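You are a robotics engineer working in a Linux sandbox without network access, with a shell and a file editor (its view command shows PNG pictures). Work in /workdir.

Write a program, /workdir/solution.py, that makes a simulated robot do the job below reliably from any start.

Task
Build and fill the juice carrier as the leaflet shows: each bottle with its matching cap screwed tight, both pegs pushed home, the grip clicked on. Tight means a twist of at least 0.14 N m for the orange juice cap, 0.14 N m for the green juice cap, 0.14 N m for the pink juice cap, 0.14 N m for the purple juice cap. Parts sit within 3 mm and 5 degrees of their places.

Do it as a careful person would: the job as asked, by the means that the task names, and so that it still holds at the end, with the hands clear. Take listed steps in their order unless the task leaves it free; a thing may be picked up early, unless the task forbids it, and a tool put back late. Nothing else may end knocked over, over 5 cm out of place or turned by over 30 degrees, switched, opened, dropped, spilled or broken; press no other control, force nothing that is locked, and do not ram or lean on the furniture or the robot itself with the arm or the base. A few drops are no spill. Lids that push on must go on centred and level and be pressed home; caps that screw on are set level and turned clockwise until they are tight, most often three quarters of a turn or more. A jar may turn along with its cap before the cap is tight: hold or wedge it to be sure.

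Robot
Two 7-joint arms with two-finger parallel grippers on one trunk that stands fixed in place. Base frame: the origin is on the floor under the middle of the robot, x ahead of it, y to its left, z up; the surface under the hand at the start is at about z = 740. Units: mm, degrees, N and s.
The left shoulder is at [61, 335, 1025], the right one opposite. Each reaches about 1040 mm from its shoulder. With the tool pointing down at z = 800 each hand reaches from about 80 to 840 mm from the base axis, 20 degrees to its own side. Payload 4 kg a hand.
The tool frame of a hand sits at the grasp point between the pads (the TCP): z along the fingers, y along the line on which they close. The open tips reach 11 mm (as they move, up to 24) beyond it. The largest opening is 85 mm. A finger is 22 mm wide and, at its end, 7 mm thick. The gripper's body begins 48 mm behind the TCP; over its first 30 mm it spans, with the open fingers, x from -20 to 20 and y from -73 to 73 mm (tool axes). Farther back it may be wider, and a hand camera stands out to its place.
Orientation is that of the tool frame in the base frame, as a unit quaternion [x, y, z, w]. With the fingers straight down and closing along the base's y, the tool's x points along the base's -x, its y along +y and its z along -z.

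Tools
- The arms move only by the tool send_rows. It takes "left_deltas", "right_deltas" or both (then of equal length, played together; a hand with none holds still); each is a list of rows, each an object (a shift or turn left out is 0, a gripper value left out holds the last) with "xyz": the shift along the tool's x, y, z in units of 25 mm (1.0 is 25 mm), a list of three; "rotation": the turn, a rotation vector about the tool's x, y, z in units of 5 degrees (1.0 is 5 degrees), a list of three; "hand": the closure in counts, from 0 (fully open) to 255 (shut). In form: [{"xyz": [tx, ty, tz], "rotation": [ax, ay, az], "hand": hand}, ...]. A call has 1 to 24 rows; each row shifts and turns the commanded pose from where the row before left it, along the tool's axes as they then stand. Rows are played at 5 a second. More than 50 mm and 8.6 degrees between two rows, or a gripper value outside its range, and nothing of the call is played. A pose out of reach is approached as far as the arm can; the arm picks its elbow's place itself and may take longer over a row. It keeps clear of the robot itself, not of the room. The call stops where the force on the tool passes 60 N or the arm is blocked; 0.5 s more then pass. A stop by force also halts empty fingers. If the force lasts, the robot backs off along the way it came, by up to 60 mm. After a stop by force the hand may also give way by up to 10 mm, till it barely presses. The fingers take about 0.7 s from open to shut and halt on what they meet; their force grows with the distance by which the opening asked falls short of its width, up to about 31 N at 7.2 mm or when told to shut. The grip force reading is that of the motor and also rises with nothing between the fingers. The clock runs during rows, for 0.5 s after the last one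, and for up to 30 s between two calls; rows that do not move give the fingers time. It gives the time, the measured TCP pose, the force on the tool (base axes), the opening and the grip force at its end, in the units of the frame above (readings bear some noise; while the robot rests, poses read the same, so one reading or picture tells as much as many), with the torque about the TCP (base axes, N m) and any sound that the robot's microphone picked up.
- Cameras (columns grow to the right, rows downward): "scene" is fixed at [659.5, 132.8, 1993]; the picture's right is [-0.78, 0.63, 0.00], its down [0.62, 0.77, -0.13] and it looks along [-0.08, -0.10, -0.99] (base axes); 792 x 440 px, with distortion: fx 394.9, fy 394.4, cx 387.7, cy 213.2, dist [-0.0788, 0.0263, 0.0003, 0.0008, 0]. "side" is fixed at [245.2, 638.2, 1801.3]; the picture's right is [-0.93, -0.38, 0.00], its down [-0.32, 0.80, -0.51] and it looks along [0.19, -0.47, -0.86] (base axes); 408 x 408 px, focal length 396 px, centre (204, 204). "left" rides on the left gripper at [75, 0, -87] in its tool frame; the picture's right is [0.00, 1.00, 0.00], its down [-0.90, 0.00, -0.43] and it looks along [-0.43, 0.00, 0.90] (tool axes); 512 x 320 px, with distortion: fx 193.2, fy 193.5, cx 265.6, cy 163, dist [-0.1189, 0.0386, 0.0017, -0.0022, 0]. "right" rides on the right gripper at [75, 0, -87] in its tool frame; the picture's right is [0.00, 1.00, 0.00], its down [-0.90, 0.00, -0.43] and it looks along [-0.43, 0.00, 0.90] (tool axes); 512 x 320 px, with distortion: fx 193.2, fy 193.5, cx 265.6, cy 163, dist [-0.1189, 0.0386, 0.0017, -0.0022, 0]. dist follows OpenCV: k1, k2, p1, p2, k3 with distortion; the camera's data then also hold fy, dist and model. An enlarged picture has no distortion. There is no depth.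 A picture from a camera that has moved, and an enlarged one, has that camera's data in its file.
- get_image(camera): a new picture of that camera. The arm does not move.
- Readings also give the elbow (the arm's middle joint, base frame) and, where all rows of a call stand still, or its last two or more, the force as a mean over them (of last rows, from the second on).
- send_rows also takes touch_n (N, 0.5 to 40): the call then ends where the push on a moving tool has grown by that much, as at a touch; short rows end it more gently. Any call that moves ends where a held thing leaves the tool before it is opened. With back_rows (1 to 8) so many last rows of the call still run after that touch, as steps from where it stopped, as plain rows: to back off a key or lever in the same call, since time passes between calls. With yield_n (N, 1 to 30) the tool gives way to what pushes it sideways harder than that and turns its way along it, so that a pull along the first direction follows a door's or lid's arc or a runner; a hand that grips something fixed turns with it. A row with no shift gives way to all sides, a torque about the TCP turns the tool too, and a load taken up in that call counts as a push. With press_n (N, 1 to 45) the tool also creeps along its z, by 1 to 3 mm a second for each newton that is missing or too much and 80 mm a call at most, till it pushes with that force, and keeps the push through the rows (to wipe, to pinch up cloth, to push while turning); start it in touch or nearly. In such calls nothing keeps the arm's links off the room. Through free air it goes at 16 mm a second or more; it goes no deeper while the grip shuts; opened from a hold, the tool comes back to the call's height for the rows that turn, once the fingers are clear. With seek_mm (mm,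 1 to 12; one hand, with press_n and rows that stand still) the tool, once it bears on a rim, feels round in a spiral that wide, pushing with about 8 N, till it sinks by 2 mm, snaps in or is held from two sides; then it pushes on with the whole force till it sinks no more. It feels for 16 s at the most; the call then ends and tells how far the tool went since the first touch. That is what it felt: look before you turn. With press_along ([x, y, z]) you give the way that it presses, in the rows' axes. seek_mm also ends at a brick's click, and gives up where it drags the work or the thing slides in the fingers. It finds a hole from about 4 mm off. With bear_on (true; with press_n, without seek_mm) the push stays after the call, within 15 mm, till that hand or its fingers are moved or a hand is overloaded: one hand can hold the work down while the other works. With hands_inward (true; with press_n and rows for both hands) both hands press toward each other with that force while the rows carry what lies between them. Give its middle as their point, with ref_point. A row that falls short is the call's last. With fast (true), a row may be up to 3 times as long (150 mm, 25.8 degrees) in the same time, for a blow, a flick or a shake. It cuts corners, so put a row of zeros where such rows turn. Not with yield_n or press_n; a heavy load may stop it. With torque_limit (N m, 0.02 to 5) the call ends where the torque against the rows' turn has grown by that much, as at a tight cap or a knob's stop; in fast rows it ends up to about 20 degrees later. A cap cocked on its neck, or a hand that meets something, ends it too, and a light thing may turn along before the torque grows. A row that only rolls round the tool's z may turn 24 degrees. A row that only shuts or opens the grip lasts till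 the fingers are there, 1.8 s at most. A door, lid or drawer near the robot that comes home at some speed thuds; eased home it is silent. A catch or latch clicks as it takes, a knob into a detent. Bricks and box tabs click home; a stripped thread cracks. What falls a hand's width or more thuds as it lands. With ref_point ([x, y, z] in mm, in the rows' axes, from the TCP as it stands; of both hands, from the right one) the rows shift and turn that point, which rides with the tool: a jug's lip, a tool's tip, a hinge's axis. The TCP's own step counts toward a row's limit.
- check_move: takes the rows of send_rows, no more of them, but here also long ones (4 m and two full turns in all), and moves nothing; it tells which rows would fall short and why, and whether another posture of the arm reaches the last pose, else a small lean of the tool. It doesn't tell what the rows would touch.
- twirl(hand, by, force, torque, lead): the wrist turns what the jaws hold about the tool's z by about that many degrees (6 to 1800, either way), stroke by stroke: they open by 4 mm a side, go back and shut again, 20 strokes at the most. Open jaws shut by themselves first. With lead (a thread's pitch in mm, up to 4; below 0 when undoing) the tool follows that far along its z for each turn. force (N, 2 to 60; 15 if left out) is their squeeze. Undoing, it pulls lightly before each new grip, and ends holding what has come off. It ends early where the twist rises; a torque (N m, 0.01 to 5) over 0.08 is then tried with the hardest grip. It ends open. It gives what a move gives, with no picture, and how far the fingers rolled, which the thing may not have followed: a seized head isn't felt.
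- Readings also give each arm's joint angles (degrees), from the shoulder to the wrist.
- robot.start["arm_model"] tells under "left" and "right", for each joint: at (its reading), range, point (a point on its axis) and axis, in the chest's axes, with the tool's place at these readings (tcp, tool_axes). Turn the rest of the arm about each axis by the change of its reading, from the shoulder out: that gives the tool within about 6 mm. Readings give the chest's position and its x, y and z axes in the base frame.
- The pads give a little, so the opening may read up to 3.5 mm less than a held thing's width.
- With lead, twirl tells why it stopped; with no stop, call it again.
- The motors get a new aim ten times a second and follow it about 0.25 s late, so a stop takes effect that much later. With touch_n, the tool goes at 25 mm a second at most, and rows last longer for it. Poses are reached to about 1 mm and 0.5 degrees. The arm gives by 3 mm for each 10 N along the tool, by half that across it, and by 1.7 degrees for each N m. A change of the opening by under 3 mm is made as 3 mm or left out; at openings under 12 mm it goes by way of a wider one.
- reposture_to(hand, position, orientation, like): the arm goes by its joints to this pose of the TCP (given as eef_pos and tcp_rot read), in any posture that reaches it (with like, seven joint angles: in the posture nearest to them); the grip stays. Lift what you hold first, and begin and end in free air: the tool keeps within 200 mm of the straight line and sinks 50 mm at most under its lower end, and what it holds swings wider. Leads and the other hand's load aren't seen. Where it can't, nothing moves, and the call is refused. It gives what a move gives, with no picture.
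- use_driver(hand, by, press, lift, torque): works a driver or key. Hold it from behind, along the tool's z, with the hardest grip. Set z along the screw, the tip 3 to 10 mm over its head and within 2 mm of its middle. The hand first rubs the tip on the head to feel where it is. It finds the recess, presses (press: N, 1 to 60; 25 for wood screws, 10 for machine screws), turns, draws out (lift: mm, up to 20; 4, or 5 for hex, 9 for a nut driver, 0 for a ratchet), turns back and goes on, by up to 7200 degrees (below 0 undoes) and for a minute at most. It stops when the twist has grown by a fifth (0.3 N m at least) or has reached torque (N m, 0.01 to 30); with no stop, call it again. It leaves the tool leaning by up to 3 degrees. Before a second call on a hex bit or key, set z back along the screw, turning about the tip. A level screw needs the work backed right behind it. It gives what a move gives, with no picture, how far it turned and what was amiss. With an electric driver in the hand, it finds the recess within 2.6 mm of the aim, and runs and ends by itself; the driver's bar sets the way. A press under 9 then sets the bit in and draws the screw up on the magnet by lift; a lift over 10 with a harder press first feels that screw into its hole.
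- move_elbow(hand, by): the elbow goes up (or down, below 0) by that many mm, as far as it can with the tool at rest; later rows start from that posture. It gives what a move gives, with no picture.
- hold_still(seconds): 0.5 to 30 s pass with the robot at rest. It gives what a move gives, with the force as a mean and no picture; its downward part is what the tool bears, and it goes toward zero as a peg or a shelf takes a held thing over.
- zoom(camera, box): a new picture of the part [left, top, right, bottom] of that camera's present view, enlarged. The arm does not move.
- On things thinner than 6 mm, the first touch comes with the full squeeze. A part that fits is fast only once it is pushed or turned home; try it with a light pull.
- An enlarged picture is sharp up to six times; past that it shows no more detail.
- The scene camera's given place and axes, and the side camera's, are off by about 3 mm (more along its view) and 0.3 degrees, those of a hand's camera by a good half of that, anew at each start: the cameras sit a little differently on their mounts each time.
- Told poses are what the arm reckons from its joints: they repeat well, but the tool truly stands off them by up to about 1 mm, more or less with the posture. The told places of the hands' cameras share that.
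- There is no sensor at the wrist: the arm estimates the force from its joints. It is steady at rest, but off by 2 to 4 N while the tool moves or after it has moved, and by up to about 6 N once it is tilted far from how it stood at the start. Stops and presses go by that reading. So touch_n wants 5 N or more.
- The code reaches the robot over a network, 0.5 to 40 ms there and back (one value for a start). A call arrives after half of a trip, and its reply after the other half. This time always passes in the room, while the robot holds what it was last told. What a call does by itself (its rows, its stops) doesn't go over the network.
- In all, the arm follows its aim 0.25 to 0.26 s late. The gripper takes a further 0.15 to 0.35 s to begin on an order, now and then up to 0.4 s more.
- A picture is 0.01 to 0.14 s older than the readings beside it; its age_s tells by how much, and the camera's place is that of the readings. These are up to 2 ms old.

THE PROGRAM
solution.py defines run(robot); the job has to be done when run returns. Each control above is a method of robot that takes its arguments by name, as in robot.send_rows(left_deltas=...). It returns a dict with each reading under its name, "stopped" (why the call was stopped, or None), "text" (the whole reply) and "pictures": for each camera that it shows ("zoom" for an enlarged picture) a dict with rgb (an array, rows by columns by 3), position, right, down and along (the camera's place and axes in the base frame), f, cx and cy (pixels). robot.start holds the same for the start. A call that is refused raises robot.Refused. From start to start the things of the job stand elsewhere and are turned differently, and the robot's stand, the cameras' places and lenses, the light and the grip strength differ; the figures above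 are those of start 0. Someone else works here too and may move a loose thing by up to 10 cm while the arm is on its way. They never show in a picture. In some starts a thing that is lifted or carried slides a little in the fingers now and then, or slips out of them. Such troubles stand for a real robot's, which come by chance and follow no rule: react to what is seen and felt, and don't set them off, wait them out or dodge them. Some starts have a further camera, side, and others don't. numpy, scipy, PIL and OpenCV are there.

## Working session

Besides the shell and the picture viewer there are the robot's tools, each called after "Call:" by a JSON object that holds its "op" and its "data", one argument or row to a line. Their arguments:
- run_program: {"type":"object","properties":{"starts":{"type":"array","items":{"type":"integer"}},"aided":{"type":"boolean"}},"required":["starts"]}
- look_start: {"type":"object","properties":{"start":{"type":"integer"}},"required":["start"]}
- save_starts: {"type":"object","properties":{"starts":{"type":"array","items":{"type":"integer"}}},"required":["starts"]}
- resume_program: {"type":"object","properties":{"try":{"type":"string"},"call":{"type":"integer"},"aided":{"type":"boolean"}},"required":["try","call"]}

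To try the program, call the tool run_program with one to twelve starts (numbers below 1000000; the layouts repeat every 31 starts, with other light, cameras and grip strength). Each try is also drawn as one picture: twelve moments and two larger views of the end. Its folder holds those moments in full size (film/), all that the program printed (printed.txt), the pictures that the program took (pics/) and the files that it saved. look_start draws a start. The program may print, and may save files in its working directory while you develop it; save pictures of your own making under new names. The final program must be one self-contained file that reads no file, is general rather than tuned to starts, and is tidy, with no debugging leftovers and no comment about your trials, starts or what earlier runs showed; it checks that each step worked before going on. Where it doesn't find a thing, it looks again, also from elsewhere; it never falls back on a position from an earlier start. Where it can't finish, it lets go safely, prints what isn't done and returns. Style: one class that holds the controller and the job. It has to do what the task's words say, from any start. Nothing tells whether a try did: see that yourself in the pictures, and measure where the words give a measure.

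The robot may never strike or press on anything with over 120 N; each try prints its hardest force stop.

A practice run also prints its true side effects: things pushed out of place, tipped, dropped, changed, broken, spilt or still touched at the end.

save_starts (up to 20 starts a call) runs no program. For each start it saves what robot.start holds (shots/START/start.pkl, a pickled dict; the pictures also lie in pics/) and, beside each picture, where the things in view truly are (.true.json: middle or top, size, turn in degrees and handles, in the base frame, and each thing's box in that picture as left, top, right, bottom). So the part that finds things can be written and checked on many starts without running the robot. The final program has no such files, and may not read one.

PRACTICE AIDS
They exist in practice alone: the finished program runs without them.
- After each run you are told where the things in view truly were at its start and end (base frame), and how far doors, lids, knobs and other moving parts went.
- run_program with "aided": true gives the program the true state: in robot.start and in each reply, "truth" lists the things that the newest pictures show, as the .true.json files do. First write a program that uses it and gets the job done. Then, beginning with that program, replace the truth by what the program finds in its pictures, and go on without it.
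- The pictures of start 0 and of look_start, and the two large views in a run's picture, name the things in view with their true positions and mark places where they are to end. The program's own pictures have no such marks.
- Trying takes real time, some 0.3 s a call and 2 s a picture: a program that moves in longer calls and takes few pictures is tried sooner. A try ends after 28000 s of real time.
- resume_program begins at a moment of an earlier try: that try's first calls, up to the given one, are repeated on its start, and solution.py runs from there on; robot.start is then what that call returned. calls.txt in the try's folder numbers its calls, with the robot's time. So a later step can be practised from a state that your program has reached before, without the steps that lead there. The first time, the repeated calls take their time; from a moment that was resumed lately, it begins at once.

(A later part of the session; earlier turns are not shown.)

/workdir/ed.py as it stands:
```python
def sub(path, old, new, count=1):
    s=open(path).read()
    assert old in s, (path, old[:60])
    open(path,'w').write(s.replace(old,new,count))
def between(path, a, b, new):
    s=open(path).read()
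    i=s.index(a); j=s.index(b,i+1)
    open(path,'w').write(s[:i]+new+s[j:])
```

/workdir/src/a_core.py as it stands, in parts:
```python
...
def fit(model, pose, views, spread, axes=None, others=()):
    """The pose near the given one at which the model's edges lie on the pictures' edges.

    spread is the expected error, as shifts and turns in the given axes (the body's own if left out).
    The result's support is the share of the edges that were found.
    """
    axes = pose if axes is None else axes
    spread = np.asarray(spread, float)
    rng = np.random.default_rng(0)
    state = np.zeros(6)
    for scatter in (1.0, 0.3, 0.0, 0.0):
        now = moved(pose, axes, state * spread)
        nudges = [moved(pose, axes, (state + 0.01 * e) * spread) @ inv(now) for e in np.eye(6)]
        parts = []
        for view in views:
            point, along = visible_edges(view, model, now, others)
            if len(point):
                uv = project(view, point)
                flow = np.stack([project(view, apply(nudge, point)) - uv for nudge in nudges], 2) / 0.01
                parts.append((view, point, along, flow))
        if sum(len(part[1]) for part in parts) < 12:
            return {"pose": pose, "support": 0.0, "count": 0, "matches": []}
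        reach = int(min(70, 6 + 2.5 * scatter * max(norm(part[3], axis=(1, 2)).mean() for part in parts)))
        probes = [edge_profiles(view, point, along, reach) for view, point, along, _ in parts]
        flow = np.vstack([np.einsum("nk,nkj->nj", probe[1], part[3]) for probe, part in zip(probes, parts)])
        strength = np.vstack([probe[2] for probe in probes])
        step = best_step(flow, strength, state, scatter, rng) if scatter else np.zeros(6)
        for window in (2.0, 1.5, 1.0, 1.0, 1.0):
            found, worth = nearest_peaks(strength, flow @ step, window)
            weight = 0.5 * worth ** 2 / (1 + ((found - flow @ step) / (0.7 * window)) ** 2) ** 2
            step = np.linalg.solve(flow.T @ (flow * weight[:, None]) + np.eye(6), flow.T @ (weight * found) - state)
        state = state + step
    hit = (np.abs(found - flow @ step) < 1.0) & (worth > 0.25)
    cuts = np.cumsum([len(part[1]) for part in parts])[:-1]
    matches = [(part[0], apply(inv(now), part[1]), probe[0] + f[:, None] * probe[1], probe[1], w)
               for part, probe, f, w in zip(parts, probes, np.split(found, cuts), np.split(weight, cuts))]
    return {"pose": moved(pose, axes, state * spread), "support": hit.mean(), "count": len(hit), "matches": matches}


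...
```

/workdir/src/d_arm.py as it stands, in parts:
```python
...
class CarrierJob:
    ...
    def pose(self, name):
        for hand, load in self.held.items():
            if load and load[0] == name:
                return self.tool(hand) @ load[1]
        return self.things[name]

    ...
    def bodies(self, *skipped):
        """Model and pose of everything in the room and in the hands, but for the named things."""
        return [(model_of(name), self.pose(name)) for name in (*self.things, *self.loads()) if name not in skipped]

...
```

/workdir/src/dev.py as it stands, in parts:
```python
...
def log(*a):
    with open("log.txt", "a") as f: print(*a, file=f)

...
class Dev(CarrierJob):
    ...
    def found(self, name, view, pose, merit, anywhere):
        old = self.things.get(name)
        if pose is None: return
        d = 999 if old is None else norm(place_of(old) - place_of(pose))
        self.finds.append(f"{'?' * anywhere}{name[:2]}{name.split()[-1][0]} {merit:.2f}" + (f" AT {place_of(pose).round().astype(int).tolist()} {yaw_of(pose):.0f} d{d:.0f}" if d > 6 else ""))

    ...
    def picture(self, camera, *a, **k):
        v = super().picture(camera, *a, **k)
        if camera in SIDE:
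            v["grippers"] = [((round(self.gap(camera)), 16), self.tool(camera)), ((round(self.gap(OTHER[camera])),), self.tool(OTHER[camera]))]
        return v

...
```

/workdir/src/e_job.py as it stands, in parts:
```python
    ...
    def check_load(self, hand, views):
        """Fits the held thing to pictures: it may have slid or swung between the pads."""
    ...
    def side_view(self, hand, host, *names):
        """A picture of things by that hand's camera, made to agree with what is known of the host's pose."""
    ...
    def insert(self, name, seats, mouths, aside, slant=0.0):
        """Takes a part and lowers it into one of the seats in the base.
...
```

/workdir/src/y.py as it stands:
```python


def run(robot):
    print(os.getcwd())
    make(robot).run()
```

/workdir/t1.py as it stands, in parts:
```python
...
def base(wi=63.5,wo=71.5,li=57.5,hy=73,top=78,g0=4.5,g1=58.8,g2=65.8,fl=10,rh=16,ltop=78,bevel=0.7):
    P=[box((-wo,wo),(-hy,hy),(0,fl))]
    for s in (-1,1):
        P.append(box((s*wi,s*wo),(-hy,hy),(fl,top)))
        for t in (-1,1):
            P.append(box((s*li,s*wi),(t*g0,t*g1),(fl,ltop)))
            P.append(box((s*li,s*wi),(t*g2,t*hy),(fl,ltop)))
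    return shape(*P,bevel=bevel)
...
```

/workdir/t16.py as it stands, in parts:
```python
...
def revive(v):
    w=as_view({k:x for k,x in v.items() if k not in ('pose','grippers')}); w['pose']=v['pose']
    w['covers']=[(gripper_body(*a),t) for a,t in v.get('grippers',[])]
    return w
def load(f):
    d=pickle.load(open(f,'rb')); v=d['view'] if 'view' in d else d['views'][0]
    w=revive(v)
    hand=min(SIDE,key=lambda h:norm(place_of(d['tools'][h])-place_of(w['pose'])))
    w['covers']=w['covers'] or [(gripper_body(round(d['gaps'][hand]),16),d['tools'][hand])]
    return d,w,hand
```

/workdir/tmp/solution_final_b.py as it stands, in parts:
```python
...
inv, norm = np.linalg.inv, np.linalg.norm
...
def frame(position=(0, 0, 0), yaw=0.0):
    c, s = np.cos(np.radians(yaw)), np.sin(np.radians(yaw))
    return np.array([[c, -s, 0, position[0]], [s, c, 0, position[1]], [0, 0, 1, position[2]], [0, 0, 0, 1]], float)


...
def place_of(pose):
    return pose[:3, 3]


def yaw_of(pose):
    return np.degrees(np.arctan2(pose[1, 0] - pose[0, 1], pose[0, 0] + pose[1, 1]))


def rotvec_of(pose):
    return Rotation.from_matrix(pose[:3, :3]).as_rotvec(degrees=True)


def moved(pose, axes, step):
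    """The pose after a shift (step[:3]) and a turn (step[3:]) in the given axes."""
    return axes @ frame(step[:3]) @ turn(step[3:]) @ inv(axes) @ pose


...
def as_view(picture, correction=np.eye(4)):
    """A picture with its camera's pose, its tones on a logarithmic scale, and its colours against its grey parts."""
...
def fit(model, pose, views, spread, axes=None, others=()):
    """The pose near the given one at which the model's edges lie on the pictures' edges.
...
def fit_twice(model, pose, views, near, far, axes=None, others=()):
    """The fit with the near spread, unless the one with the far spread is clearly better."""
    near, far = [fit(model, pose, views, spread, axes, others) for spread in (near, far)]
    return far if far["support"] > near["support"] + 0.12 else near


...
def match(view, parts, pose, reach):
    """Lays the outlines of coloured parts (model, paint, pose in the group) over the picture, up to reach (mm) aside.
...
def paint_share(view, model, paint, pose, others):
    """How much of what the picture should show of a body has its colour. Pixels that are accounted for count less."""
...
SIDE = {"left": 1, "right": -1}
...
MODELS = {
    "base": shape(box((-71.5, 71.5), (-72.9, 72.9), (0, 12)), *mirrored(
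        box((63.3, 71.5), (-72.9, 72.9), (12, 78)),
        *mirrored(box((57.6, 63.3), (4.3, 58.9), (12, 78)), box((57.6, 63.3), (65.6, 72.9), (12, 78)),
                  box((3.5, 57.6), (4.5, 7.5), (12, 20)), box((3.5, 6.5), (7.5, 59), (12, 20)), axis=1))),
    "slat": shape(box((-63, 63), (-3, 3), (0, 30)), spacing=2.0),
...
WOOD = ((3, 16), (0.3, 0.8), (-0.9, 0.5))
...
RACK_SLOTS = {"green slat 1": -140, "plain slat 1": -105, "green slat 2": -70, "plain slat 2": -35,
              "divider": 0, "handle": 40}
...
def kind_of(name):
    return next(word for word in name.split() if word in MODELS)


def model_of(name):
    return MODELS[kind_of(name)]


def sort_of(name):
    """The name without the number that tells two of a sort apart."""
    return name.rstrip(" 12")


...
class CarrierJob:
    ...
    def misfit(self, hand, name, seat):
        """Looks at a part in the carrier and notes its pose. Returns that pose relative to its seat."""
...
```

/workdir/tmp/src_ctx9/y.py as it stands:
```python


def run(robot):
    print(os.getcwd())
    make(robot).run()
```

```bash
cd /workdir && awk '/== plain slat 2/{c++} c==1' runs/046_start31016/log.txt | cut -c1-200 | head -70
```

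```text
== plain slat 2 call 90 clock 178.6 real 133 cpu 16
  f028 top(9): lel 0.32 AT [831, 36, 740] 4 d8 bab 1.06 rar 0.49 puc 1.01 pic 0.98 orc 0.82 grc 0.96 pub 0.69 pib 1.01 orb 0.71 grb 0.82 pe1 0.86 pe2 0.84 grg 0.61 ?lel 0.53 ?rar 0.49
  truth: plain slat (500, 16, 767, -74, 0)
   take plain slat 2 left [662. 349. 796.   1.  -5. 103.] [-1. 50.  0. 77.  1. 48. 77.]
  f029 inspect1 plain slat 2: sup 1.00/93 col 1.00 at [665.4 349.3 752. ] -77.0 d [ 0.5  0.1 -0.1] [ 0. -0. -0.]
   [104] shut left 6.0 [ 0.  -0.2  0.9]
  f030 line_up1 base: sup 0.94/604 col 0.98 at [440.4  -1.2 739.2] -74.6 d [-0.  -0.2 -0.3] [0.  0.  0.1]
  f031 side_view1 base: sup 0.87/614 col -1.00 at [4.397e+02 4.000e-01 7.396e+02] -74.5 d [-1.7 -0.2  0.3] [-0. -0.  0.]
  f032 check_load2 plain slat 2: sup 0.79/297 col -1.00 at [356.3 -24.4 825.6] -74.8 d [ 1.  -0.2 -0.1] [-0.1 -0.1  0. ]
   REL before true [ -1.  -61.8  94. ] tilt 0 own [ -0.6 -62.3  94.8] base err [ 0.3  0.3 -0.8] slat err [ 1.2 -0.1  0. ] camx 1.0
   REL after  true [ -1.3 -62.8  90. ] tilt 2 own [ -0.4 -62.7  90.9] base err [ 0.3  0.3 -0.8] slat err [1.7 0.4 0.1] camx 1.0
   [115] stopped in row 5 (left hand): TOUCH; the commanded pose now lies on the row's line, as far [] 
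   [115] lower short 52.6 [-1.8  0.   1.2]
   REL before true [ -3.2 -62.3  85. ] tilt 12 own [ -0.9 -61.5  84. ] base err [ 0.1 -0.7 -0.8] slat err [ 2.8  0.1 -1.7] camx 1.0
   REL after  true [ -1.3 -62.8  79. ] tilt 13 own [ -0.2 -61.6  78.6] base err [ 1.  -0.9 -0.8] slat err [ 2.6  0.3 -1.2] camx 1.0
   [118] stopped in row 7 (left hand): TOUCH; the commanded pose now lies on the row's line, as far [] 
   [118] lower short 28.0 [-1.1  0.8  2.6]
   REL before true [ -4.6 -63.2  63. ] tilt 32 own [ -0.9 -63.2  59. ] base err [ 1.3  0.  -0.8] slat err [ 4.4  0.  -4.7] camx 1.0
   REL after  true [ -3.4 -62.5  58. ] tilt 32 own [ -0.5 -61.9  53.9] base err [ 2.2 -0.3 -0.8] slat err [ 4.4  0.3 -4.8] camx 1.0
   [121] stopped in row 2 (left hand): TOUCH; the commanded pose now lies on the row's line, as far [] 
   [121] lower short 27.9 [-1.2 -0.1  1.5]
  f033 line_up1 base: sup 0.93/598 col 0.98 at [4.399e+02 5.000e-01 7.395e+02] -74.0 d [-1.8  0.   0.2] [ 0.  -0.   0.6]
  f034 side_view1 base: sup 0.86/611 col -1.00 at [439.3   2.3 739.6] -74.0 d [-1.9 -0.1  0.2] [0. 0. 0.]
  f035 check_load2 plain slat 2: sup 0.39/350 col -1.00 at [356.5 -26.  808.6] -75.1 d [ 0.1 -0.2 16.9] [0.1 3.2 0.2]
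  f036 line_up1 base: sup 0.93/636 col 0.99 at [4.400e+02 4.000e-01 7.394e+02] -74.0 d [ 0.1  0.1 -0. ] [ 0. -0. -0.]
  f037 side_view1 base: sup 0.87/611 col -1.00 at [439.4   2.2 739.7] -74.0 d [-1.9 -0.1  0.3] [0. 0. 0.]
  f038 check_load2 plain slat 2: sup 0.50/246 col -1.00 at [358.1 -30.5 839.5] -74.1 d [  4.3  -0.2 -13.9] [ 0.   2.7 -0. ]
  f039 line_up1 base: sup 0.92/644 col 0.99 at [4.401e+02 5.000e-01 7.394e+02] -74.0 d [-0.   0.1 -0.1] [0. 0. 0.]
  f040 side_view1 base: sup 0.88/611 col -1.00 at [439.3   2.2 739.6] -73.9 d [-1.9 -0.3  0.2] [-0.  0.  0.]
  f041 check_load2 plain slat 2: sup 0.48/261 col -1.00 at [358.2 -27.7 839.5] -73.7 d [  1.7  -0.2 -14.4] [-0.3  3.  -0.3]
   REL before true [-13.8 -62.6  89. ] tilt 42 own [  0.4 -62.2  94.5] base err [ 0.5 -0.  -0.6] slat err [14.7  0.4  4.9] camx 1.0
   REL after  true [-13.8 -62.6  82. ] tilt 42 own [  0.4 -61.9  88. ] base err [ 0.5 -0.  -0.6] slat err [14.8  0.7  5.4] camx 1.0
   [137] stopped in row 6 (left hand): TOUCH; the commanded pose now lies on the row's line, as far [] 
   [137] lower short 44.1 [-0.7 -0.9  1.8]
   REL before true [-13.8 -62.6  70. ] tilt 41 own [  0.2 -62.1  75.3] base err [ 0.5 -0.  -0.6] slat err [14.5  0.5  4.7] camx 1.0
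   REL after  true [-15.  -63.3  64. ] tilt 41 own [  0.6 -63.   70. ] base err [-0.5  0.3 -0.6] slat err [15.2  0.6  5.4] camx 1.0
   [140] stopped in row 2 (left hand): TOUCH; the commanded pose now lies on the row's line, as far [] 
   [140] lower short 43.9 [-0.4 -0.6  1. ]
   REL before true [-16.7 -61.8  69. ] tilt 41 own [ -1.3 -61.   74.5] base err [-0.5  0.3 -0.6] slat err [14.9  1.1  4.8] camx 1.0
   REL after  true [-16.4 -60.8  64. ] tilt 41 own [ -1.  -60.5  69.7] base err [-0.5  0.3 -0.6] slat err [15.   0.6  5. ] camx 1.0
   [143] stopped in row 2 (left hand): TOUCH; the commanded pose now lies on the row's line, as far [] 
   [143] lower short 43.6 [-1.2 -1.   0.5]
  f042 line_up1 base: sup 0.92/634 col 0.99 at [440.2  -0.  739.3] -73.8 d [ 0.6 -0.1 -0. ] [0.  0.  0.2]
  f043 side_view1 base: sup 0.82/244 col -1.00 at [439.6   1.7 739.7] -73.8 d [-1.8 -0.1  0.4] [0. 0. 0.]
  f044 check_load2 plain slat 2: sup 0.42/294 col -1.00 at [355.9 -23.5 828.8] -73.7 d [-0.7 -0.1 -2.9] [-0.1  1.2 -0.3]
   REL before true [-14.8 -62.3  86. ] tilt 42 own [ -0.3 -62.1  94.8] base err [ 0.1  0.2 -0.7] slat err [14.8  0.4  8.1] camx 1.0
   REL after  true [-15.  -63.3  80. ] tilt 42 own [ -0.  -62.7  88.3] base err [ 0.1  0.2 -0.7] slat err [15.3  0.8  7.6] camx 1.0
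   [153] stopped in row 5 (left hand): TOUCH; the commanded pose now lies on the row's line, as far [] 
   [153] lower short 47.3 [-1.3 -0.3  2.4]
   REL before true [-15.  -63.3  69. ] tilt 43 own [ -0.4 -63.1  77.6] base err [ 0.1  0.2 -0.7] slat err [14.9  0.4  7.9] camx 1.0
   REL after  true [-13.8 -62.6  65. ] tilt 42 own [  0.3 -61.9  73.2] base err [ 0.1  0.2 -0.7] slat err [14.5  0.9  7.5] camx 1.0
   [156] stopped in row 2 (left hand): TOUCH; the commanded pose now lies on the row's line, as far [] 
   [156] lower short 47.3 [-0.3  0.7  1.6]
   REL before true [-14.1 -63.6  70. ] tilt 42 own [  0.2 -62.9  78.5] base err [ 0.1  0.2 -0.7] slat err [14.6  0.8  7.8] camx 1.0
   REL after  true [-13.8 -62.6  65. ] tilt 42 own [  1.1 -61.3  73.3] base err [-0.2 -0.8 -0.7] slat err [14.9  0.6  7.6] camx 1.0
   [159] stopped in row 2 (left hand): TOUCH; the commanded pose now lies on the row's line, as far [] 
   [159] lower short 47.3 [-0.3 -0.4  1.6]
!! plain slat 2 RuntimeError('the plain slat 2 does not go in')
== drawing back call 160 clock 293.1 real 241 cpu 23
  f045 top(7): lel 0.33 AT [831, 36, 740] 4 d8 bab 1.03 rar 0.55 puc 1.01 pic 0.98 orc 0.82 grc 0.96 pub 0.68 pib 1.01 orb 0.71 grb 0.83 pe1 0.85 pe2 0.84 grg 0.60 ?lel 0.53 ?rar 0.55
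  truth: plain slat (501, 18, 767, -74, 0); plain slat+ (259, 728, 975, 48, 32)
  f046 check_load1 plain slat 2: sup 0.56/122 col -1.00 at [405.7 425.1 764.4] -0.5 d [0.  0.5 0. ] [-0.   0.   0.3]
   [175] stopped in row 6 (left hand): TOUCH; the commanded pose now lies on the row's line, as far [] 
   [175] lower short 8.2 [-1.1 -0.6  3.3]
```

```bash
cd /workdir && awk '/== plain slat 1/{c++} /== plain slat 2/{exit} c==1' runs/046_start7132/log.txt | cut -c1-200 | head -50; cat ed.py; ls *.py
```

```text
== plain slat 1 call 43 clock 91.5 real 68 cpu 10
  f017 top(9): lel 0.44 bab 1.14 rar 0.64 puc 0.97 pic 0.85 orc 0.84 grc 0.91 pub 0.64 pib 0.99 orb 0.67 grb 0.63 pe1 0.73 pe2 0.50 grg 0.83 ?lel 0.44 ?pe2 0.50
  truth: carrier base (399, 18, 779, -75, 0)
   take plain slat 1 left [562. 324. 796.  -0.  -0.  97.] [ 1. 43.  0. 94. -0. 43. 82.]
  f018 inspect1 plain slat 1: sup 0.98/132 col 1.00 at [560.8 324.8 752.1] -83.4 d [-0.6 -1.5  0.1] [0. 0. 0.]
   [57] shut left 5.9 [0.1 0.9 2. ]
  f019 line_up1 base: sup 0.93/640 col 0.98 at [398.6  18.3 739.7] 105.3 d [-0.   0.2 -0.5] [-0.   0.   0.2]
  f020 side_view1 base: sup 0.81/657 col -1.00 at [398.   18.9 739.8] 105.2 d [0.7 0.3 0.1] [ 0. -0. -0.]
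  f021 check_load2 plain slat 1: sup 0.76/287 col -1.00 at [314.2  -5.2 826. ] -74.9 d [ 1.1  0.4 -0.4] [-0.1 -0.1 -0.2]
   REL before true [ 2.3 62.5 94. ] tilt 0 own [ 0.2 62.1 94.8] base err [ 0.4  0.3 -0.3] slat err [-2.  -0.1  0.4] camx -1.0
   [67] stopped in row 12 (left hand): TOUCH; the commanded pose now lies on the row's line, as fa [] 
   REL after  true [ 2.3 62.5 92. ] tilt 2 own [-0.3 62.8 92.4] base err [ 0.4  0.3 -0.3] slat err [-2.4  0.6  0. ] camx -1.0
   REL before true [ 3.2 62.3 97. ] tilt 2 own [ 0.3 61.9 97.5] base err [ 0.4  0.3 -0.3] slat err [-2.8 -0.1  0.1] camx -1.0
   REL after  true [ 0.3 63.1 91. ] tilt 2 own [-0.3 62.  91.5] base err [-1.5  0.8 -0.3] slat err [-2.4 -0.2  0.1] camx -1.0
   [70] stopped in row 14 (left hand): TOUCH; the commanded pose now lies on the row's line, as fa [] 
   [70] lower short 3.2 [0.  0.4 1.8]
  f022 misfit1 base: sup 0.95/592 col 0.98 at [397.9  20.5 739.6] 104.9 d [ 2.3  0.1 -0. ] [-0.   0.  -0.4]
  f023 side_view1 base: sup 0.84/629 col -1.00 at [397.6  20.7 739.9] 104.9 d [0.3 0.3 0.2] [ 0. -0.  0.]
  f024 misfit2 plain slat 1: sup 0.96/184 col 1.00 at [338.3   4.2 751.9] -75.0 d [0.4 0.5 0.3] [-0.1  0.1  0.1]
def sub(path, old, new, count=1):
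    s=open(path).read()
    assert old in s, (path, old[:60])
    open(path,'w').write(s.replace(old,new,count))
def between(path, a, b, new):
    s=open(path).read()
    i=s.index(a); j=s.index(b,i+1)
    open(path,'w').write(s[:i]+new+s[j:])
dry.py
dry2.py
dry3.py
dry4.py
dry5.py
dv.py
ed.py
explib.py
geo.py
hp.py
hunts.py
lint.py
mem.py
mos.py
near.py
sheet.py
solution.py
t1.py
t10.py
t11.py
t12.py
t13.py
t14.py
t15.py
t16.py
t17.py
t18.py
t2.py
t3.py
t4.py
t5.py
t6.py
t7.py
t8.py
t9.py
verify.py
vis.py
```

```bash
cd /workdir && cat runs/045_start21713/printed.txt; ls runs/045_start21713 | head; wc -l runs/045_start21713/calls.txt; tail -60 runs/045_start21713/calls.txt | cut -c1-200
```

```text
green slat 1: the green slat 1 does not sit right
green slat 1: the green slat 1 slipped out of the fingers
green slat 1: the right hand did not get to its goal
green slat 1: the right hand did not get to its goal
green slat 1: the right hand did not get to its goal
green slat 1: the right hand did not get to its goal
green slat 1: the right hand did not get to its goal
green slat 1: the right hand did not get to its goal
Not done: green slat 1, green slat 2, divider, purple bottle, pink bottle, orange bottle, green bottle, purple cap, pink cap, orange cap, green cap, handle, peg 1, peg 2, pressing the pegs, grip, clicking the grip.
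calls.txt
film
film.png
pics
printed.txt
solution.py
278 runs/045_start21713/calls.txt
219 389.6 s send_rows
220 391.3 s send_rows
221 391.3 s zoom
222 395.3 s send_rows
223 395.3 s zoom
224 398.9 s send_rows
225 398.9 s zoom
226 416.0 s send_rows
227 418.4 s send_rows
228 420.6 s reposture_to
229 424.1 s send_rows
230 428.7 s send_rows
231 434.3 s send_rows
232 438.0 s send_rows
233 438.9 s send_rows
234 438.9 s get_image
235 449.4 s send_rows
236 452.3 s send_rows
237 454.4 s send_rows
238 456.7 s reposture_to
239 460.2 s send_rows
240 464.8 s send_rows
241 471.0 s send_rows
242 475.7 s send_rows
243 475.7 s get_image
244 486.2 s send_rows
245 489.1 s send_rows
246 491.3 s send_rows
247 493.6 s reposture_to
248 497.1 s send_rows
249 501.7 s send_rows
250 507.9 s send_rows
251 512.3 s send_rows
252 512.3 s get_image
253 522.7 s send_rows
254 525.6 s send_rows
255 527.9 s send_rows
256 530.2 s reposture_to
257 533.7 s send_rows
258 538.1 s send_rows
259 543.5 s send_rows
260 547.4 s send_rows
261 547.4 s get_image
262 557.8 s send_rows
263 560.7 s send_rows
264 563.0 s send_rows
265 565.3 s reposture_to
266 568.8 s send_rows
267 573.4 s send_rows
268 579.6 s send_rows
269 584.2 s send_rows
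270 584.2 s get_image
271 594.6 s send_rows
272 597.5 s send_rows
273 599.8 s send_rows
274 602.1 s reposture_to
275 605.6 s send_rows
276 610.1 s send_rows
277 616.4 s send_rows
278 621.0 s send_rows
```

```bash
cd /workdir && cat > tmp/sup.py <<'E'
import glob,re,collections,numpy as np
D=collections.defaultdict(list)
for f in sorted(glob.glob('runs/0[34]*/log.txt')):
    if int(f[5:8])<36: continue
    for l in open(f):
        m=re.match(r'\s+f(\d+) (check_load|misfit)(\d) (.*?): sup ([\d.]+)/(\d+) col ([-\d.]+)',l)
        if m and m[4]!='base':
            k=m[4].rstrip(' 12'); k=k if 'slat' in k else k.split()[-1]
            D[m[2],m[3],k].append((float(m[5]),f[5:-8],m[1],float(m[7])))
for k in sorted(D):
    v=sorted(D[k]); s=np.array([a[0] for a in v])
    print(k,len(v),np.percentile(s,[0,5,25,50]).round(2),[(a[0],a[1][:3]+a[1][9:],a[2]) for a in v[:4]], 'col',min(a[3] for a in v))
E
python3 tmp/sup.py; cat t16.py; ls runs/*/f0*.pkl | cut -d/ -f2 | uniq -c; df -h . | tail -1
```

```text
('check_load', '1', 'bottle') 22 [0.52 0.55 0.6  0.66] [(0.52, '0379', '075'), (0.55, '0361', '108'), (0.55, '0404', '075'), (0.57, '03913', '004')] col -1.0
('check_load', '1', 'cap') 9 [0.17 0.39 0.78 0.84] [(0.17, '0377', '009'), (0.72, '04047', '004'), (0.78, '04631016', '004'), (0.81, '0379', '004')] col -1.0
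('check_load', '1', 'divider') 2 [0.8  0.81 0.84 0.88] [(0.8, '0377', '077'), (0.97, '04017', '056')] col -1.0
('check_load', '1', 'green slat') 3 [0.68 0.7  0.77 0.86] [(0.68, '0361', '041'), (0.86, '0363', '027'), (0.96, '0377', '048')] col -1.0
('check_load', '1', 'grip') 9 [0.57 0.58 0.63 0.83] [(0.57, '0378', '187'), (0.6, '03710', '184'), (0.63, '0378', '180'), (0.76, '03710', '176')] col -1.0
('check_load', '1', 'peg') 26 [0.67 0.74 0.79 0.86] [(0.67, '0379', '170'), (0.74, '03815', '140'), (0.74, '03913', '146'), (0.74, '03914', '128')] col -1.0
('check_load', '1', 'plain slat') 2 [0.56 0.58 0.64 0.72] [(0.56, '04631016', '046'), (0.88, '0363', '035')] col -1.0
('check_load', '2', 'bottle') 74 [0.5  0.58 0.67 0.73] [(0.5, '03913', '093'), (0.54, '0377', '114'), (0.54, '0404', '062'), (0.57, '03815', '078')] col -1.0
('check_load', '2', 'cap') 71 [0.64 0.66 0.72 0.78] [(0.64, '03815', '109'), (0.65, '0363', '113'), (0.65, '03811', '112'), (0.65, '0382', '109')] col -1.0
('check_load', '2', 'divider') 22 [0.62 0.62 0.71 0.74] [(0.62, '0377', '072'), (0.62, '0377', '075'), (0.64, '0377', '069'), (0.71, '03710', '060')] col -1.0
('check_load', '2', 'green slat') 47 [0.61 0.66 0.72 0.78] [(0.61, '0377', '047'), (0.63, '03916', '037'), (0.66, '0377', '060'), (0.66, '0383', '042')] col -1.0
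('check_load', '2', 'grip') 18 [0.53 0.56 0.61 0.7 ] [(0.53, '03710', '182'), (0.57, '03815', '156'), (0.58, '0378', '185'), (0.6, '03914', '153')] col -1.0
('check_load', '2', 'handle') 20 [0.56 0.59 0.66 0.7 ] [(0.56, '03916', '126'), (0.59, '04018', '127'), (0.6, '03913', '141'), (0.65, '0377', '159')] col -1.0
('check_load', '2', 'peg') 34 [0.54 0.59 0.68 0.75] [(0.54, '03913', '160'), (0.57, '0377', '183'), (0.6, '03914', '133'), (0.62, '0378', '150')] col -1.0
('check_load', '2', 'plain slat') 49 [0.39 0.49 0.77 0.8 ] [(0.39, '04631016', '035'), (0.42, '04631016', '044'), (0.48, '04631016', '041'), (0.5, '04631016', '038')] col -1.0
('misfit', '1', 'handle') 18 [0.68 0.71 0.74 0.78] [(0.68, '0377', '161'), (0.72, '03815', '125'), (0.72, '03912', '128'), (0.73, '04017', '134')] col 0.78
('misfit', '1', 'peg') 34 [0.89 0.94 0.97 1.  ] [(0.89, '03916', '156'), (0.93, '04017', '160'), (0.94, '0377', '187'), (0.94, '0379', '188')] col 0.78
('misfit', '2', 'bottle') 71 [0.62 0.65 0.73 0.77] [(0.62, '0377', '125'), (0.64, '0377', '109'), (0.64, '03811', '084'), (0.64, '03912', '081')] col 0.26
('misfit', '2', 'divider') 18 [0.69 0.74 0.78 0.83] [(0.69, '0377', '085'), (0.75, '0363', '075'), (0.76, '03913', '072'), (0.77, '03815', '057')] col 1.0
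('misfit', '2', 'green slat') 42 [0.75 0.81 0.91 0.96] [(0.75, '03710', '054'), (0.77, '04631016', '063'), (0.81, '03916', '048'), (0.82, '03913', '063')] col 0.65
('misfit', '2', 'plain slat') 42 [0.83 0.85 0.94 0.97] [(0.83, '0363', '050'), (0.83, '0383', '037'), (0.85, '03815', '024'), (0.87, '0377', '033')] col 1.0
import pickle,glob,numpy as np,cv2,geo
from solution import *
import solution as S
np.set_printoptions(precision=2,suppress=True,linewidth=200)
def revive(v):
    w=as_view({k:x for k,x in v.items() if k not in ('pose','grippers')}); w['pose']=v['pose']
    w['covers']=[(gripper_body(*a),t) for a,t in v.get('grippers',[])]
    return w
def load(f):
    d=pickle.load(open(f,'rb')); v=d['view'] if 'view' in d else d['views'][0]
    w=revive(v)
    hand=min(SIDE,key=lambda h:norm(place_of(d['tools'][h])-place_of(w['pose'])))
    w['covers']=w['covers'] or [(gripper_body(round(d['gaps'][hand]),16),d['tools'][hand])]
    return d,w,hand
     20 011_start0
     25 012_start0
     14 013_start0
     13 014_start0
     12 015_start0
      7 016_start0
      9 017_start0
     12 021_start0
      1 022_start0
     10 023_start0
      4 024_start0
      6 025_start0
      6 026_start0
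      5 027_start0
      5 028_start0
     83 031_start1
     85 031_start2
     83 033_start0
     83 033_start3
     84 033_start5
     43 033_start6
     50 034_start0
     87 034_start6
     83 035_start2
     84 035_start4
     84 036_start1
     85 036_start3
     83 037_start10
     85 037_start7
     86 037_start8
     84 037_start9
     87 038_start11
     87 038_start15
     87 038_start2
     86 038_start3
     87 039_start12
     88 039_start13
     87 039_start14
     87 039_start16
     87 040_start17
     87 040_start18
     87 040_start4
     86 040_start47
     48 046_start21713
     63 046_start31016
     43 046_start7132
/dev/vda        252G  8.7G   73G  11% /
```

```bash
cd /workdir && cp -r src tmp/src_ctx10 && cat > tmp/e1.py <<'E'
import sys; sys.path.insert(0,'/workdir')
from ed import *
J='/workdir/src/e_job.py'; D='/workdir/src/d_arm.py'
between(J,'    def check_load(','    def side_view(','''    def check_load(self, hand, views):
        """Fits the held thing to pictures: it may have slid or swung between the pads, a board even far."""
        name, axes = self.held[hand][0], self.tool(hand) @ frame(16 * Z)
        near = (0.3, 0.4, 1.2, 0.4, 0.8, 0.4) if len(views) == 1 else (2, 0.5, 2, 0.5, 2, 0.5)
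        far = (4, 0.5, 5, 0.5, 6, 0.5)
        result = fit_twice(model_of(name), self.pose(name), views, near, far, axes, self.bodies(name))
        if name in RACK_SLOTS and result["support"] < 0.6:
            swings = [moved(self.pose(name), axes, (0, 0, 0, 0, angle, 0)) for angle in range(-54, 55, 12)]
            swung = max((fit(model_of(name), pose, views, far, axes, self.bodies(name)) for pose in swings),
                        key=lambda found: found["support"])
            result = swung if swung["support"] > result["support"] + 0.15 else result
        self.seen(name, views, result)
        self.held[hand] = (name, inv(self.tool(hand)) @ result["pose"])

''')
E
python3 tmp/e1.py && ./build.sh dev.py y.py && cat > t19.py <<'E'
from t16 import *
import re,sys,time
class J(CarrierJob):
    def __init__(s,d): s.things=d['things']; s.held=dict(d['held']); s.d=d
    def tool(s,h): return s.d['tools'][h]
    def seen(s,n,v,r): s.r=r
for f in sorted(glob.glob('runs/0[34]*/log.txt')):
    if int(f[5:8])<36: continue
    for l in open(f):
        m=re.match(r'\s+f(\d+) check_load(\d) (.*?): sup ([\d.]+)/(\d+)',l)
        if m and m[3] in RACK_SLOTS and float(m[4])<0.6:
            d=pickle.load(open(f[:-7]+f'f{m[1]}.pkl','rb')); j=J(d)
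            h=next(h for h in SIDE if d['held'][h]); t=time.time()
            j.check_load(h,[revive(v) for v in d['views']])
            print(f[5:-8],m[1],m[2],m[3],m[4],'->',round(j.r['support'],2),j.r['count'],'tilt',np.degrees(np.arccos(j.r['pose'][2,2])).round(1),round(time.time()-t,1),'s')
E
python3 t19.py
```

```text
ok 0.8
039_start16 126 2 handle 0.56 -> 0.56 498 tilt 0.1 1.7 s
040_start18 127 2 handle 0.59 -> 0.59 535 tilt 2.7 1.6 s
046_start31016 035 2 plain slat 2 0.39 -> 0.93 203 tilt 33.4 1.1 s
046_start31016 038 2 plain slat 2 0.50 -> 0.84 264 tilt 36.6 1.1 s
046_start31016 041 2 plain slat 2 0.48 -> 0.87 229 tilt 39.4 1.0 s
046_start31016 044 2 plain slat 2 0.42 -> 0.9 192 tilt 42.1 1.0 s
046_start31016 046 1 plain slat 2 0.56 -> 0.75 81 tilt 14.8 0.5 s
```

```bash
cd /workdir && cat hp.py; ls runs/045_start21713/pics | grep png | tr '\n' ' ' | cut -c1-2500
```

```text
"""hp.py run first last [cols]: the hand pictures with those numbers"""
import sys,glob,json,numpy as np,cv2
run,a,b=sys.argv[1],int(sys.argv[2]),int(sys.argv[3]); cols=int(sys.argv[4]) if len(sys.argv)>4 else 4
ims=[]; w=1400//cols; h=w*5//8
for f in sorted(glob.glob(f'runs/{run}/pics/*.json')):
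    d=json.load(open(f)); n=int(f.split('/')[-1].split('_')[0])
    if d['position'][2]>1400 or not a<=n<=b: continue
    im=cv2.resize(cv2.imread(f[:-4]+'png'),(w,h),interpolation=cv2.INTER_AREA); cv2.putText(im,str(n),(4,16),0,0.6,(0,255,255),2); ims.append(im)
print(len(ims)); ims=ims[:cols*5]
while len(ims)%cols: ims.append(np.zeros_like(ims[0]))
cv2.imwrite('tmp/hp.png',np.vstack([np.hstack(ims[k:k+cols]) for k in range(0,len(ims),cols)]))
000_left.png 000_right.png 000_scene.png 000_side.png 007_scene.png 008_zoom.png 009_zoom.png 010_zoom.png 011_zoom.png 012_zoom.png 013_zoom.png 017_zoom.png 024_zoom.png 032_zoom.png 041_scene.png 042_zoom.png 043_zoom.png 047_zoom.png 055_left.png 064_zoom.png 067_zoom.png 069_zoom.png 076_zoom.png 079_zoom.png 081_zoom.png 085_scene.png 086_zoom.png 087_zoom.png 088_zoom.png 092_zoom.png 103_zoom.png 104_zoom.png 120_zoom.png 121_zoom.png 123_zoom.png 124_zoom.png 126_zoom.png 127_zoom.png 135_zoom.png 136_zoom.png 142_scene.png 143_zoom.png 144_zoom.png 145_zoom.png 146_zoom.png 149_zoom.png 160_zoom.png 161_zoom.png 169_zoom.png 170_zoom.png 176_scene.png 177_zoom.png 178_zoom.png 179_zoom.png 180_zoom.png 183_zoom.png 193_zoom.png 194_zoom.png 209_zoom.png 210_zoom.png 213_zoom.png 214_zoom.png 221_zoom.png 222_zoom.png 230_scene.png 231_zoom.png 232_zoom.png 233_zoom.png 234_zoom.png 235_zoom.png 236_zoom.png 239_zoom.png 249_scene.png 250_zoom.png 251_zoom.png 252_zoom.png 253_zoom.png 256_zoom.png 258_zoom.png 260_zoom.png 271_scene.png 281_scene.png 291_scene.png 301_scene.png 311_scene.png 
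```

```bash
cd /workdir && python3 hp.py 045_start21713 103 260 4
```

```text
28
```

View /workdir/tmp/hp.png

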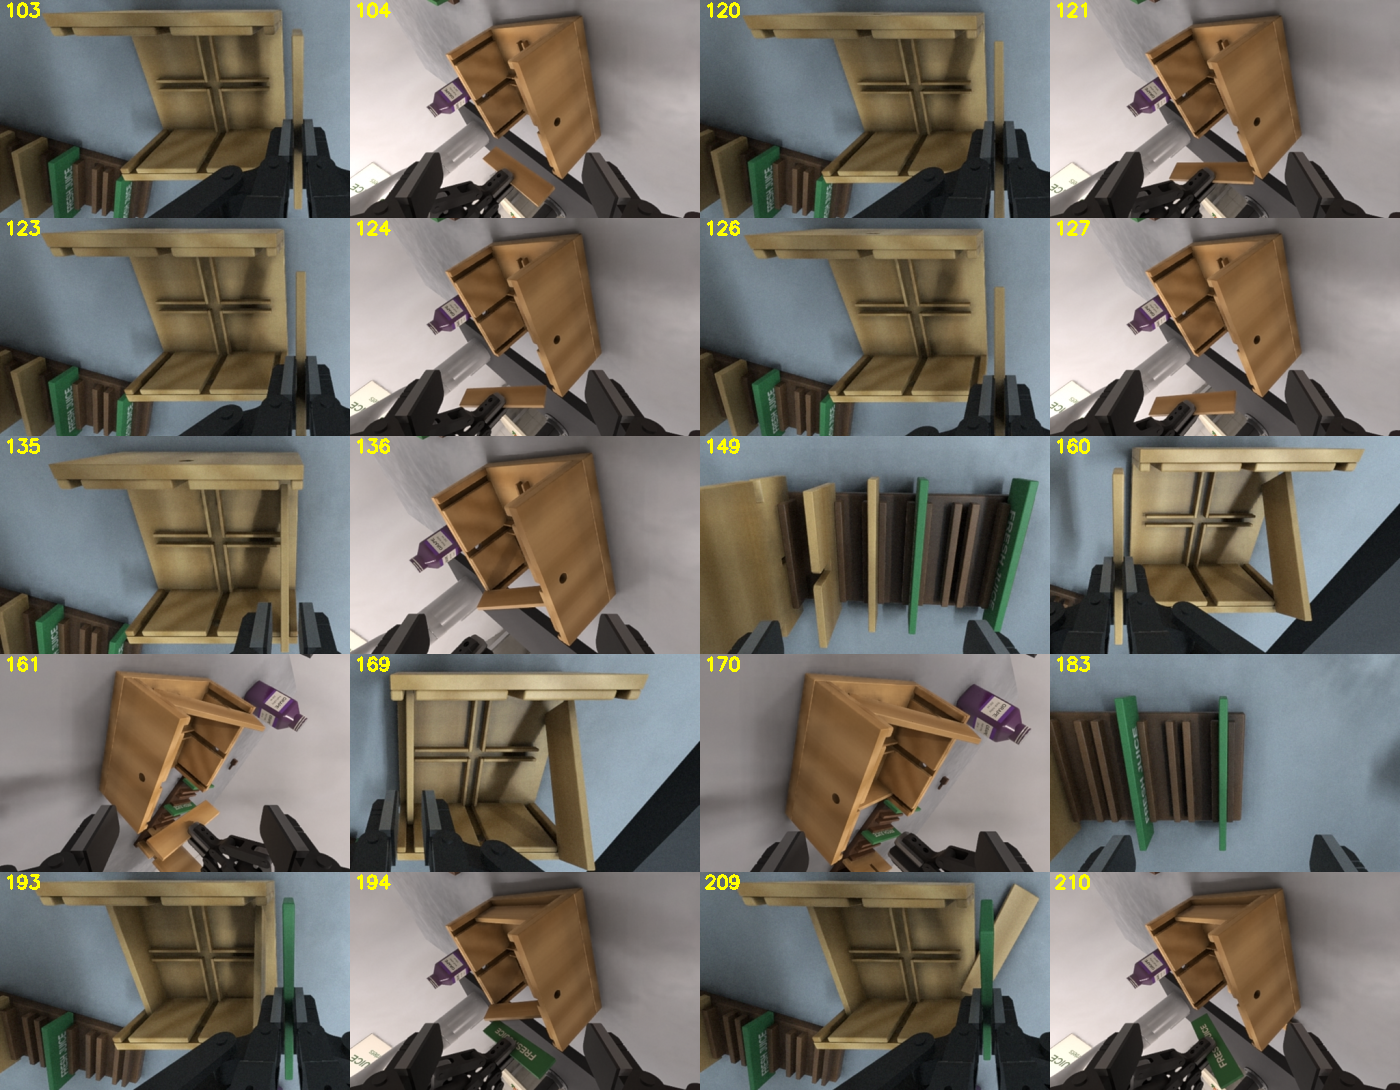

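```bash
cd /workdir && cat > t20.py <<'E'
from t16 import *
import json
def pic(run,n):
    f=glob.glob(f'runs/{run}/pics/{n:03d}_*.json')[0]; d=json.load(open(f)); d['rgb']=cv2.imread(f[:-4]+'png')[:,:,::-1].copy()
    return as_view(d)
d=pickle.load(open(sorted(glob.glob('runs/046_start21713/f0*.pkl'))[25],'rb')); base=d['things']['base']; print(place_of(base),yaw_of(base))
for ns,ys in (((135,136),(62.25,-62.25)),((169,170),(62.25,-62.25))):
    vs=[]
    for n in ns:
        v=pic('045_start21713',n); r=fit(MODELS['base'],base,[v],(8,8,3,.3,.3,3)); r=fit(MODELS['base'],r['pose'],[v],(2,2,2,.3,.3,1)); print(n,'base',r['support'])
        vs.append({**v,'pose':base@inv(r['pose'])@v['pose']})
    for y in ys:
      for V in (vs,vs[:1]):
        seat=base@frame((0,y,12)); o=[(MODELS['base'],base)]
        r=fit_twice(MODELS['slat'],seat,V,(1.5,1.5,1.5,1,1,2),(6,3,6,2,2,4),others=o); e=inv(seat)@r['pose']
        print('  ',len(V),y,round(r['support'],2),r['count'],round(paint_share(vs[0],MODELS['slat'],WOOD,r['pose'],o),2),place_of(e),rotvec_of(e))
E
python3 t20.py
```

```text
[459.17 -60.09 739.39] 105.21400867045057
135 base 0.36313868613138683
136 base 0.2692307692307692
   2 62.25 0.33 190 0.88 [-0.   -0.98 -0.88] [ 0.24 -0.13  0.54]
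   1 62.25 0.54 93 0.88 [ 0.   -0.83  0.02] [ 0.19 -0.    0.17]
   2 -62.25 0.21 212 0.76 [-0.01  2.7  -2.34] [-0.68  0.13  0.35]
   1 -62.25 0.37 91 0.76 [-0.02  3.   -1.83] [-0.74  0.05  0.38]
169 base 0.36231884057971014
170 base 0.22601839684625494
   2 62.25 0.17 194 0.84 [ 0.   -0.02 -0.06] [ 0.01  0.03 -0.25]
   1 62.25 0.2 85 0.84 [-0.05 -1.6  -1.14] [ 0.37  0.23 -1.33]
   2 -62.25 0.41 186 0.85 [-0.01  0.8  -0.82] [-0.2  -0.11 -0.22]
   1 -62.25 0.72 87 0.85 [0.   0.81 0.03] [-0.18 -0.03 -0.2 ]
```

```bash
cd /workdir && python3 - <<'E'
from ed import *
sub('t20.py',"for ns,ys in","""v=pic('045_start21713',135)
base=max((fit(MODELS['base'],frame((x,y,739.5),105),[v],(10,10,1,.1,.1,3)) for x in range(400,521,20) for y in range(-80,41,20)),key=lambda r:r['support'])['pose']; print(place_of(base),yaw_of(base))
for ns,ys in""")
E
python3 t20.py
```

```text
[459.17 -60.09 739.39] 105.21400867045057
[441.43   2.95 738.39] 105.44417337710759
135 base 0.8469945355191257
136 base 0.7774390243902439
   2 62.25 0.56 177 1.0 [ 0.   -0.52  0.03] [ 0.11 -0.01  0.68]
   1 62.25 0.71 117 1.0 [ 0.   -0.51  0.04] [ 0.12 -0.02  0.68]
   2 -62.25 0.5 203 1.0 [  2.     1.06 -15.15] [-0.26 -0.25  0.08]
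   1 -62.25 0.71 106 1.0 [ 0.02  4.02 -9.74] [-0.87 -0.01 -0.08]
169 base 0.8194444444444444
170 base 0.8002980625931445
   2 62.25 0.35 212 0.9 [ 0.03 -3.75 -3.05] [0.96 0.27 0.26]
   1 62.25 0.42 111 0.9 [-0.01 -3.97 -2.64] [ 1.    0.03 -0.23]
   2 -62.25 0.99 183 1.0 [-0.13  0.16  0.12] [-0.21 -0.14  0.04]
   1 -62.25 0.99 120 1.0 [-0.14  0.24  0.21] [-0.06 -0.03  0.03]
```

```bash
cd /workdir && cat > tmp/e1.py <<'E'
import sys; sys.path.insert(0,'/workdir')
from ed import *
A='/workdir/src/a_core.py'
sub(A,"""    The result's support is the share of the edges that were found.
""","""    The result's support is the share of the edges that were found; weakest is that share in the worst picture.
""")
sub(A,'''return {"pose": pose, "support": 0.0, "count": 0, "matches": []}''','''return {"pose": pose, "support": 0.0, "weakest": 0.0, "count": 0, "matches": []}''')
sub(A,'''    return {"pose": moved(pose, axes, state * spread), "support": hit.mean(), "count": len(hit), "matches": matches}''',
'''    weakest = min([some.mean() for some in np.split(hit, cuts) if len(some) > 25], default=hit.mean())
    return {"pose": moved(pose, axes, state * spread), "support": hit.mean(), "weakest": weakest, "count": len(hit),
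            "matches": matches}''')
E
python3 tmp/e1.py && ./build.sh dev.py y.py && sed -i "s/round(r\['support'\],2),r\['count'\]/round(r['support'],2),round(r['weakest'],2),r['count']/" t20.py && python3 t20.py && cat > t21.py <<'E'
from t16 import *
import re,sys,time,collections
D=collections.defaultdict(list)
for f in sorted(glob.glob('runs/0[34]*/log.txt')):
    if int(f[5:8])<36: continue
    for l in open(f):
        m=re.match(r'\s+f(\d+) misfit(\d) (.*?): sup ([\d.]+)/(\d+)',l)
        if m and m[3]!='base':
            d=pickle.load(open(f[:-7]+f'f{m[1]}.pkl','rb')); name=m[3]
            o=[(model_of(n),p) for n,p in d['things'].items() if n!=name]
            r=fit_twice(model_of(name),d['old'],[revive(v) for v in d['views']],(1.5,1.5,1.5,1,1,2),(6,3,6,2,2,4),others=o)
            D[sort_of(name) if 'slat' in name else kind_of(name)].append((round(r['weakest'],2),round(r['support'],2),[len(x[1]) for x in r['matches']],f[5:-8],m[1]))
for k in D: print(k,len(D[k]),sorted(D[k])[:5], 'least side points',min(x[2][-1] for x in D[k]))
E
python3 t21.py
```

```text
ok 0.6
[459.17 -60.09 739.39] 105.21400867045057
[441.43   2.95 738.39] 105.44417337710759
135 base 0.8469945355191257
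136 base 0.7774390243902439
   2 62.25 0.56 0.27 177 1.0 [ 0.   -0.52  0.03] [ 0.11 -0.01  0.68]
   1 62.25 0.71 0.71 117 1.0 [ 0.   -0.51  0.04] [ 0.12 -0.02  0.68]
   2 -62.25 0.5 0.28 203 1.0 [  2.     1.06 -15.15] [-0.26 -0.25  0.08]
   1 -62.25 0.71 0.71 106 1.0 [ 0.02  4.02 -9.74] [-0.87 -0.01 -0.08]
169 base 0.8194444444444444
170 base 0.8002980625931445
   2 62.25 0.35 0.26 212 0.9 [ 0.03 -3.75 -3.05] [0.96 0.27 0.26]
   1 62.25 0.42 0.42 111 0.9 [-0.01 -3.97 -2.64] [ 1.    0.03 -0.23]
   2 -62.25 0.99 0.99 183 1.0 [-0.13  0.16  0.12] [-0.21 -0.14  0.04]
   1 -62.25 0.99 0.99 120 1.0 [-0.14  0.24  0.21] [-0.06 -0.03  0.03]
plain slat 42 [(np.float64(0.67), np.float64(0.83), [120, 111], '038_start3', '037'), (np.float64(0.69), np.float64(0.85), [120, 106], '038_start15', '024'), (np.float64(0.71), np.float64(0.83), [117, 165], '036_start3', '050'), (np.float64(0.75), np.float64(0.9), [120, 56], '046_start31016', '055'), (np.float64(0.8), np.float64(0.88), [118, 168], '039_start16', '032')] least side points 53
green slat 42 [(np.float64(0.54), np.float64(0.75), [124, 145], '037_start10', '054'), (np.float64(0.57), np.float64(0.77), [122, 138], '046_start31016', '063'), (np.float64(0.61), np.float64(0.81), [123, 111], '039_start16', '048'), (np.float64(0.65), np.float64(0.83), [120, 113], '038_start3', '053'), (np.float64(0.66), np.float64(0.83), [120, 109], '036_start3', '066')] least side points 106
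divider 18 [(np.float64(0.56), np.float64(0.75), [118, 75], '036_start3', '075'), (np.float64(0.56), np.float64(0.8), [118, 78], '038_start3', '062'), (np.float64(0.58), np.float64(0.77), [115, 135], '038_start15', '057'), (np.float64(0.67), np.float64(0.69), [132, 212], '037_start7', '085'), (np.float64(0.68), np.float64(0.87), [122, 81], '040_start17', '063')] least side points 63
bottle 71 [(np.float64(0.51), np.float64(0.64), [81, 133], '039_start12', '081'), (np.float64(0.53), np.float64(0.71), [131, 95], '037_start9', '114'), (np.float64(0.59), np.float64(0.74), [78, 86], '040_start17', '095'), (np.float64(0.59), np.float64(0.74), [80, 105], '036_start3', '107'), (np.float64(0.59), np.float64(0.77), [159, 123], '038_start15', '073')] least side points 51
handle 18 [(np.float64(0.68), np.float64(0.68), [185], '037_start7', '161'), (np.float64(0.72), np.float64(0.72), [167], '038_start15', '125'), (np.float64(0.72), np.float64(0.72), [185], '039_start12', '128'), (np.float64(0.73), np.float64(0.73), [182], '040_start17', '134'), (np.float64(0.74), np.float64(0.74), [166], '040_start18', '132')] least side points 166
peg 34 [(np.float64(0.89), np.float64(0.89), [36], '039_start16', '156'), (np.float64(0.93), np.float64(0.93), [43], '040_start17', '160'), (np.float64(0.94), np.float64(0.94), [34], '037_start7', '187'), (np.float64(0.94), np.float64(0.94), [34], '037_start9', '188'), (np.float64(0.94), np.float64(0.94), [34], '038_start15', '149')] least side points 32
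```

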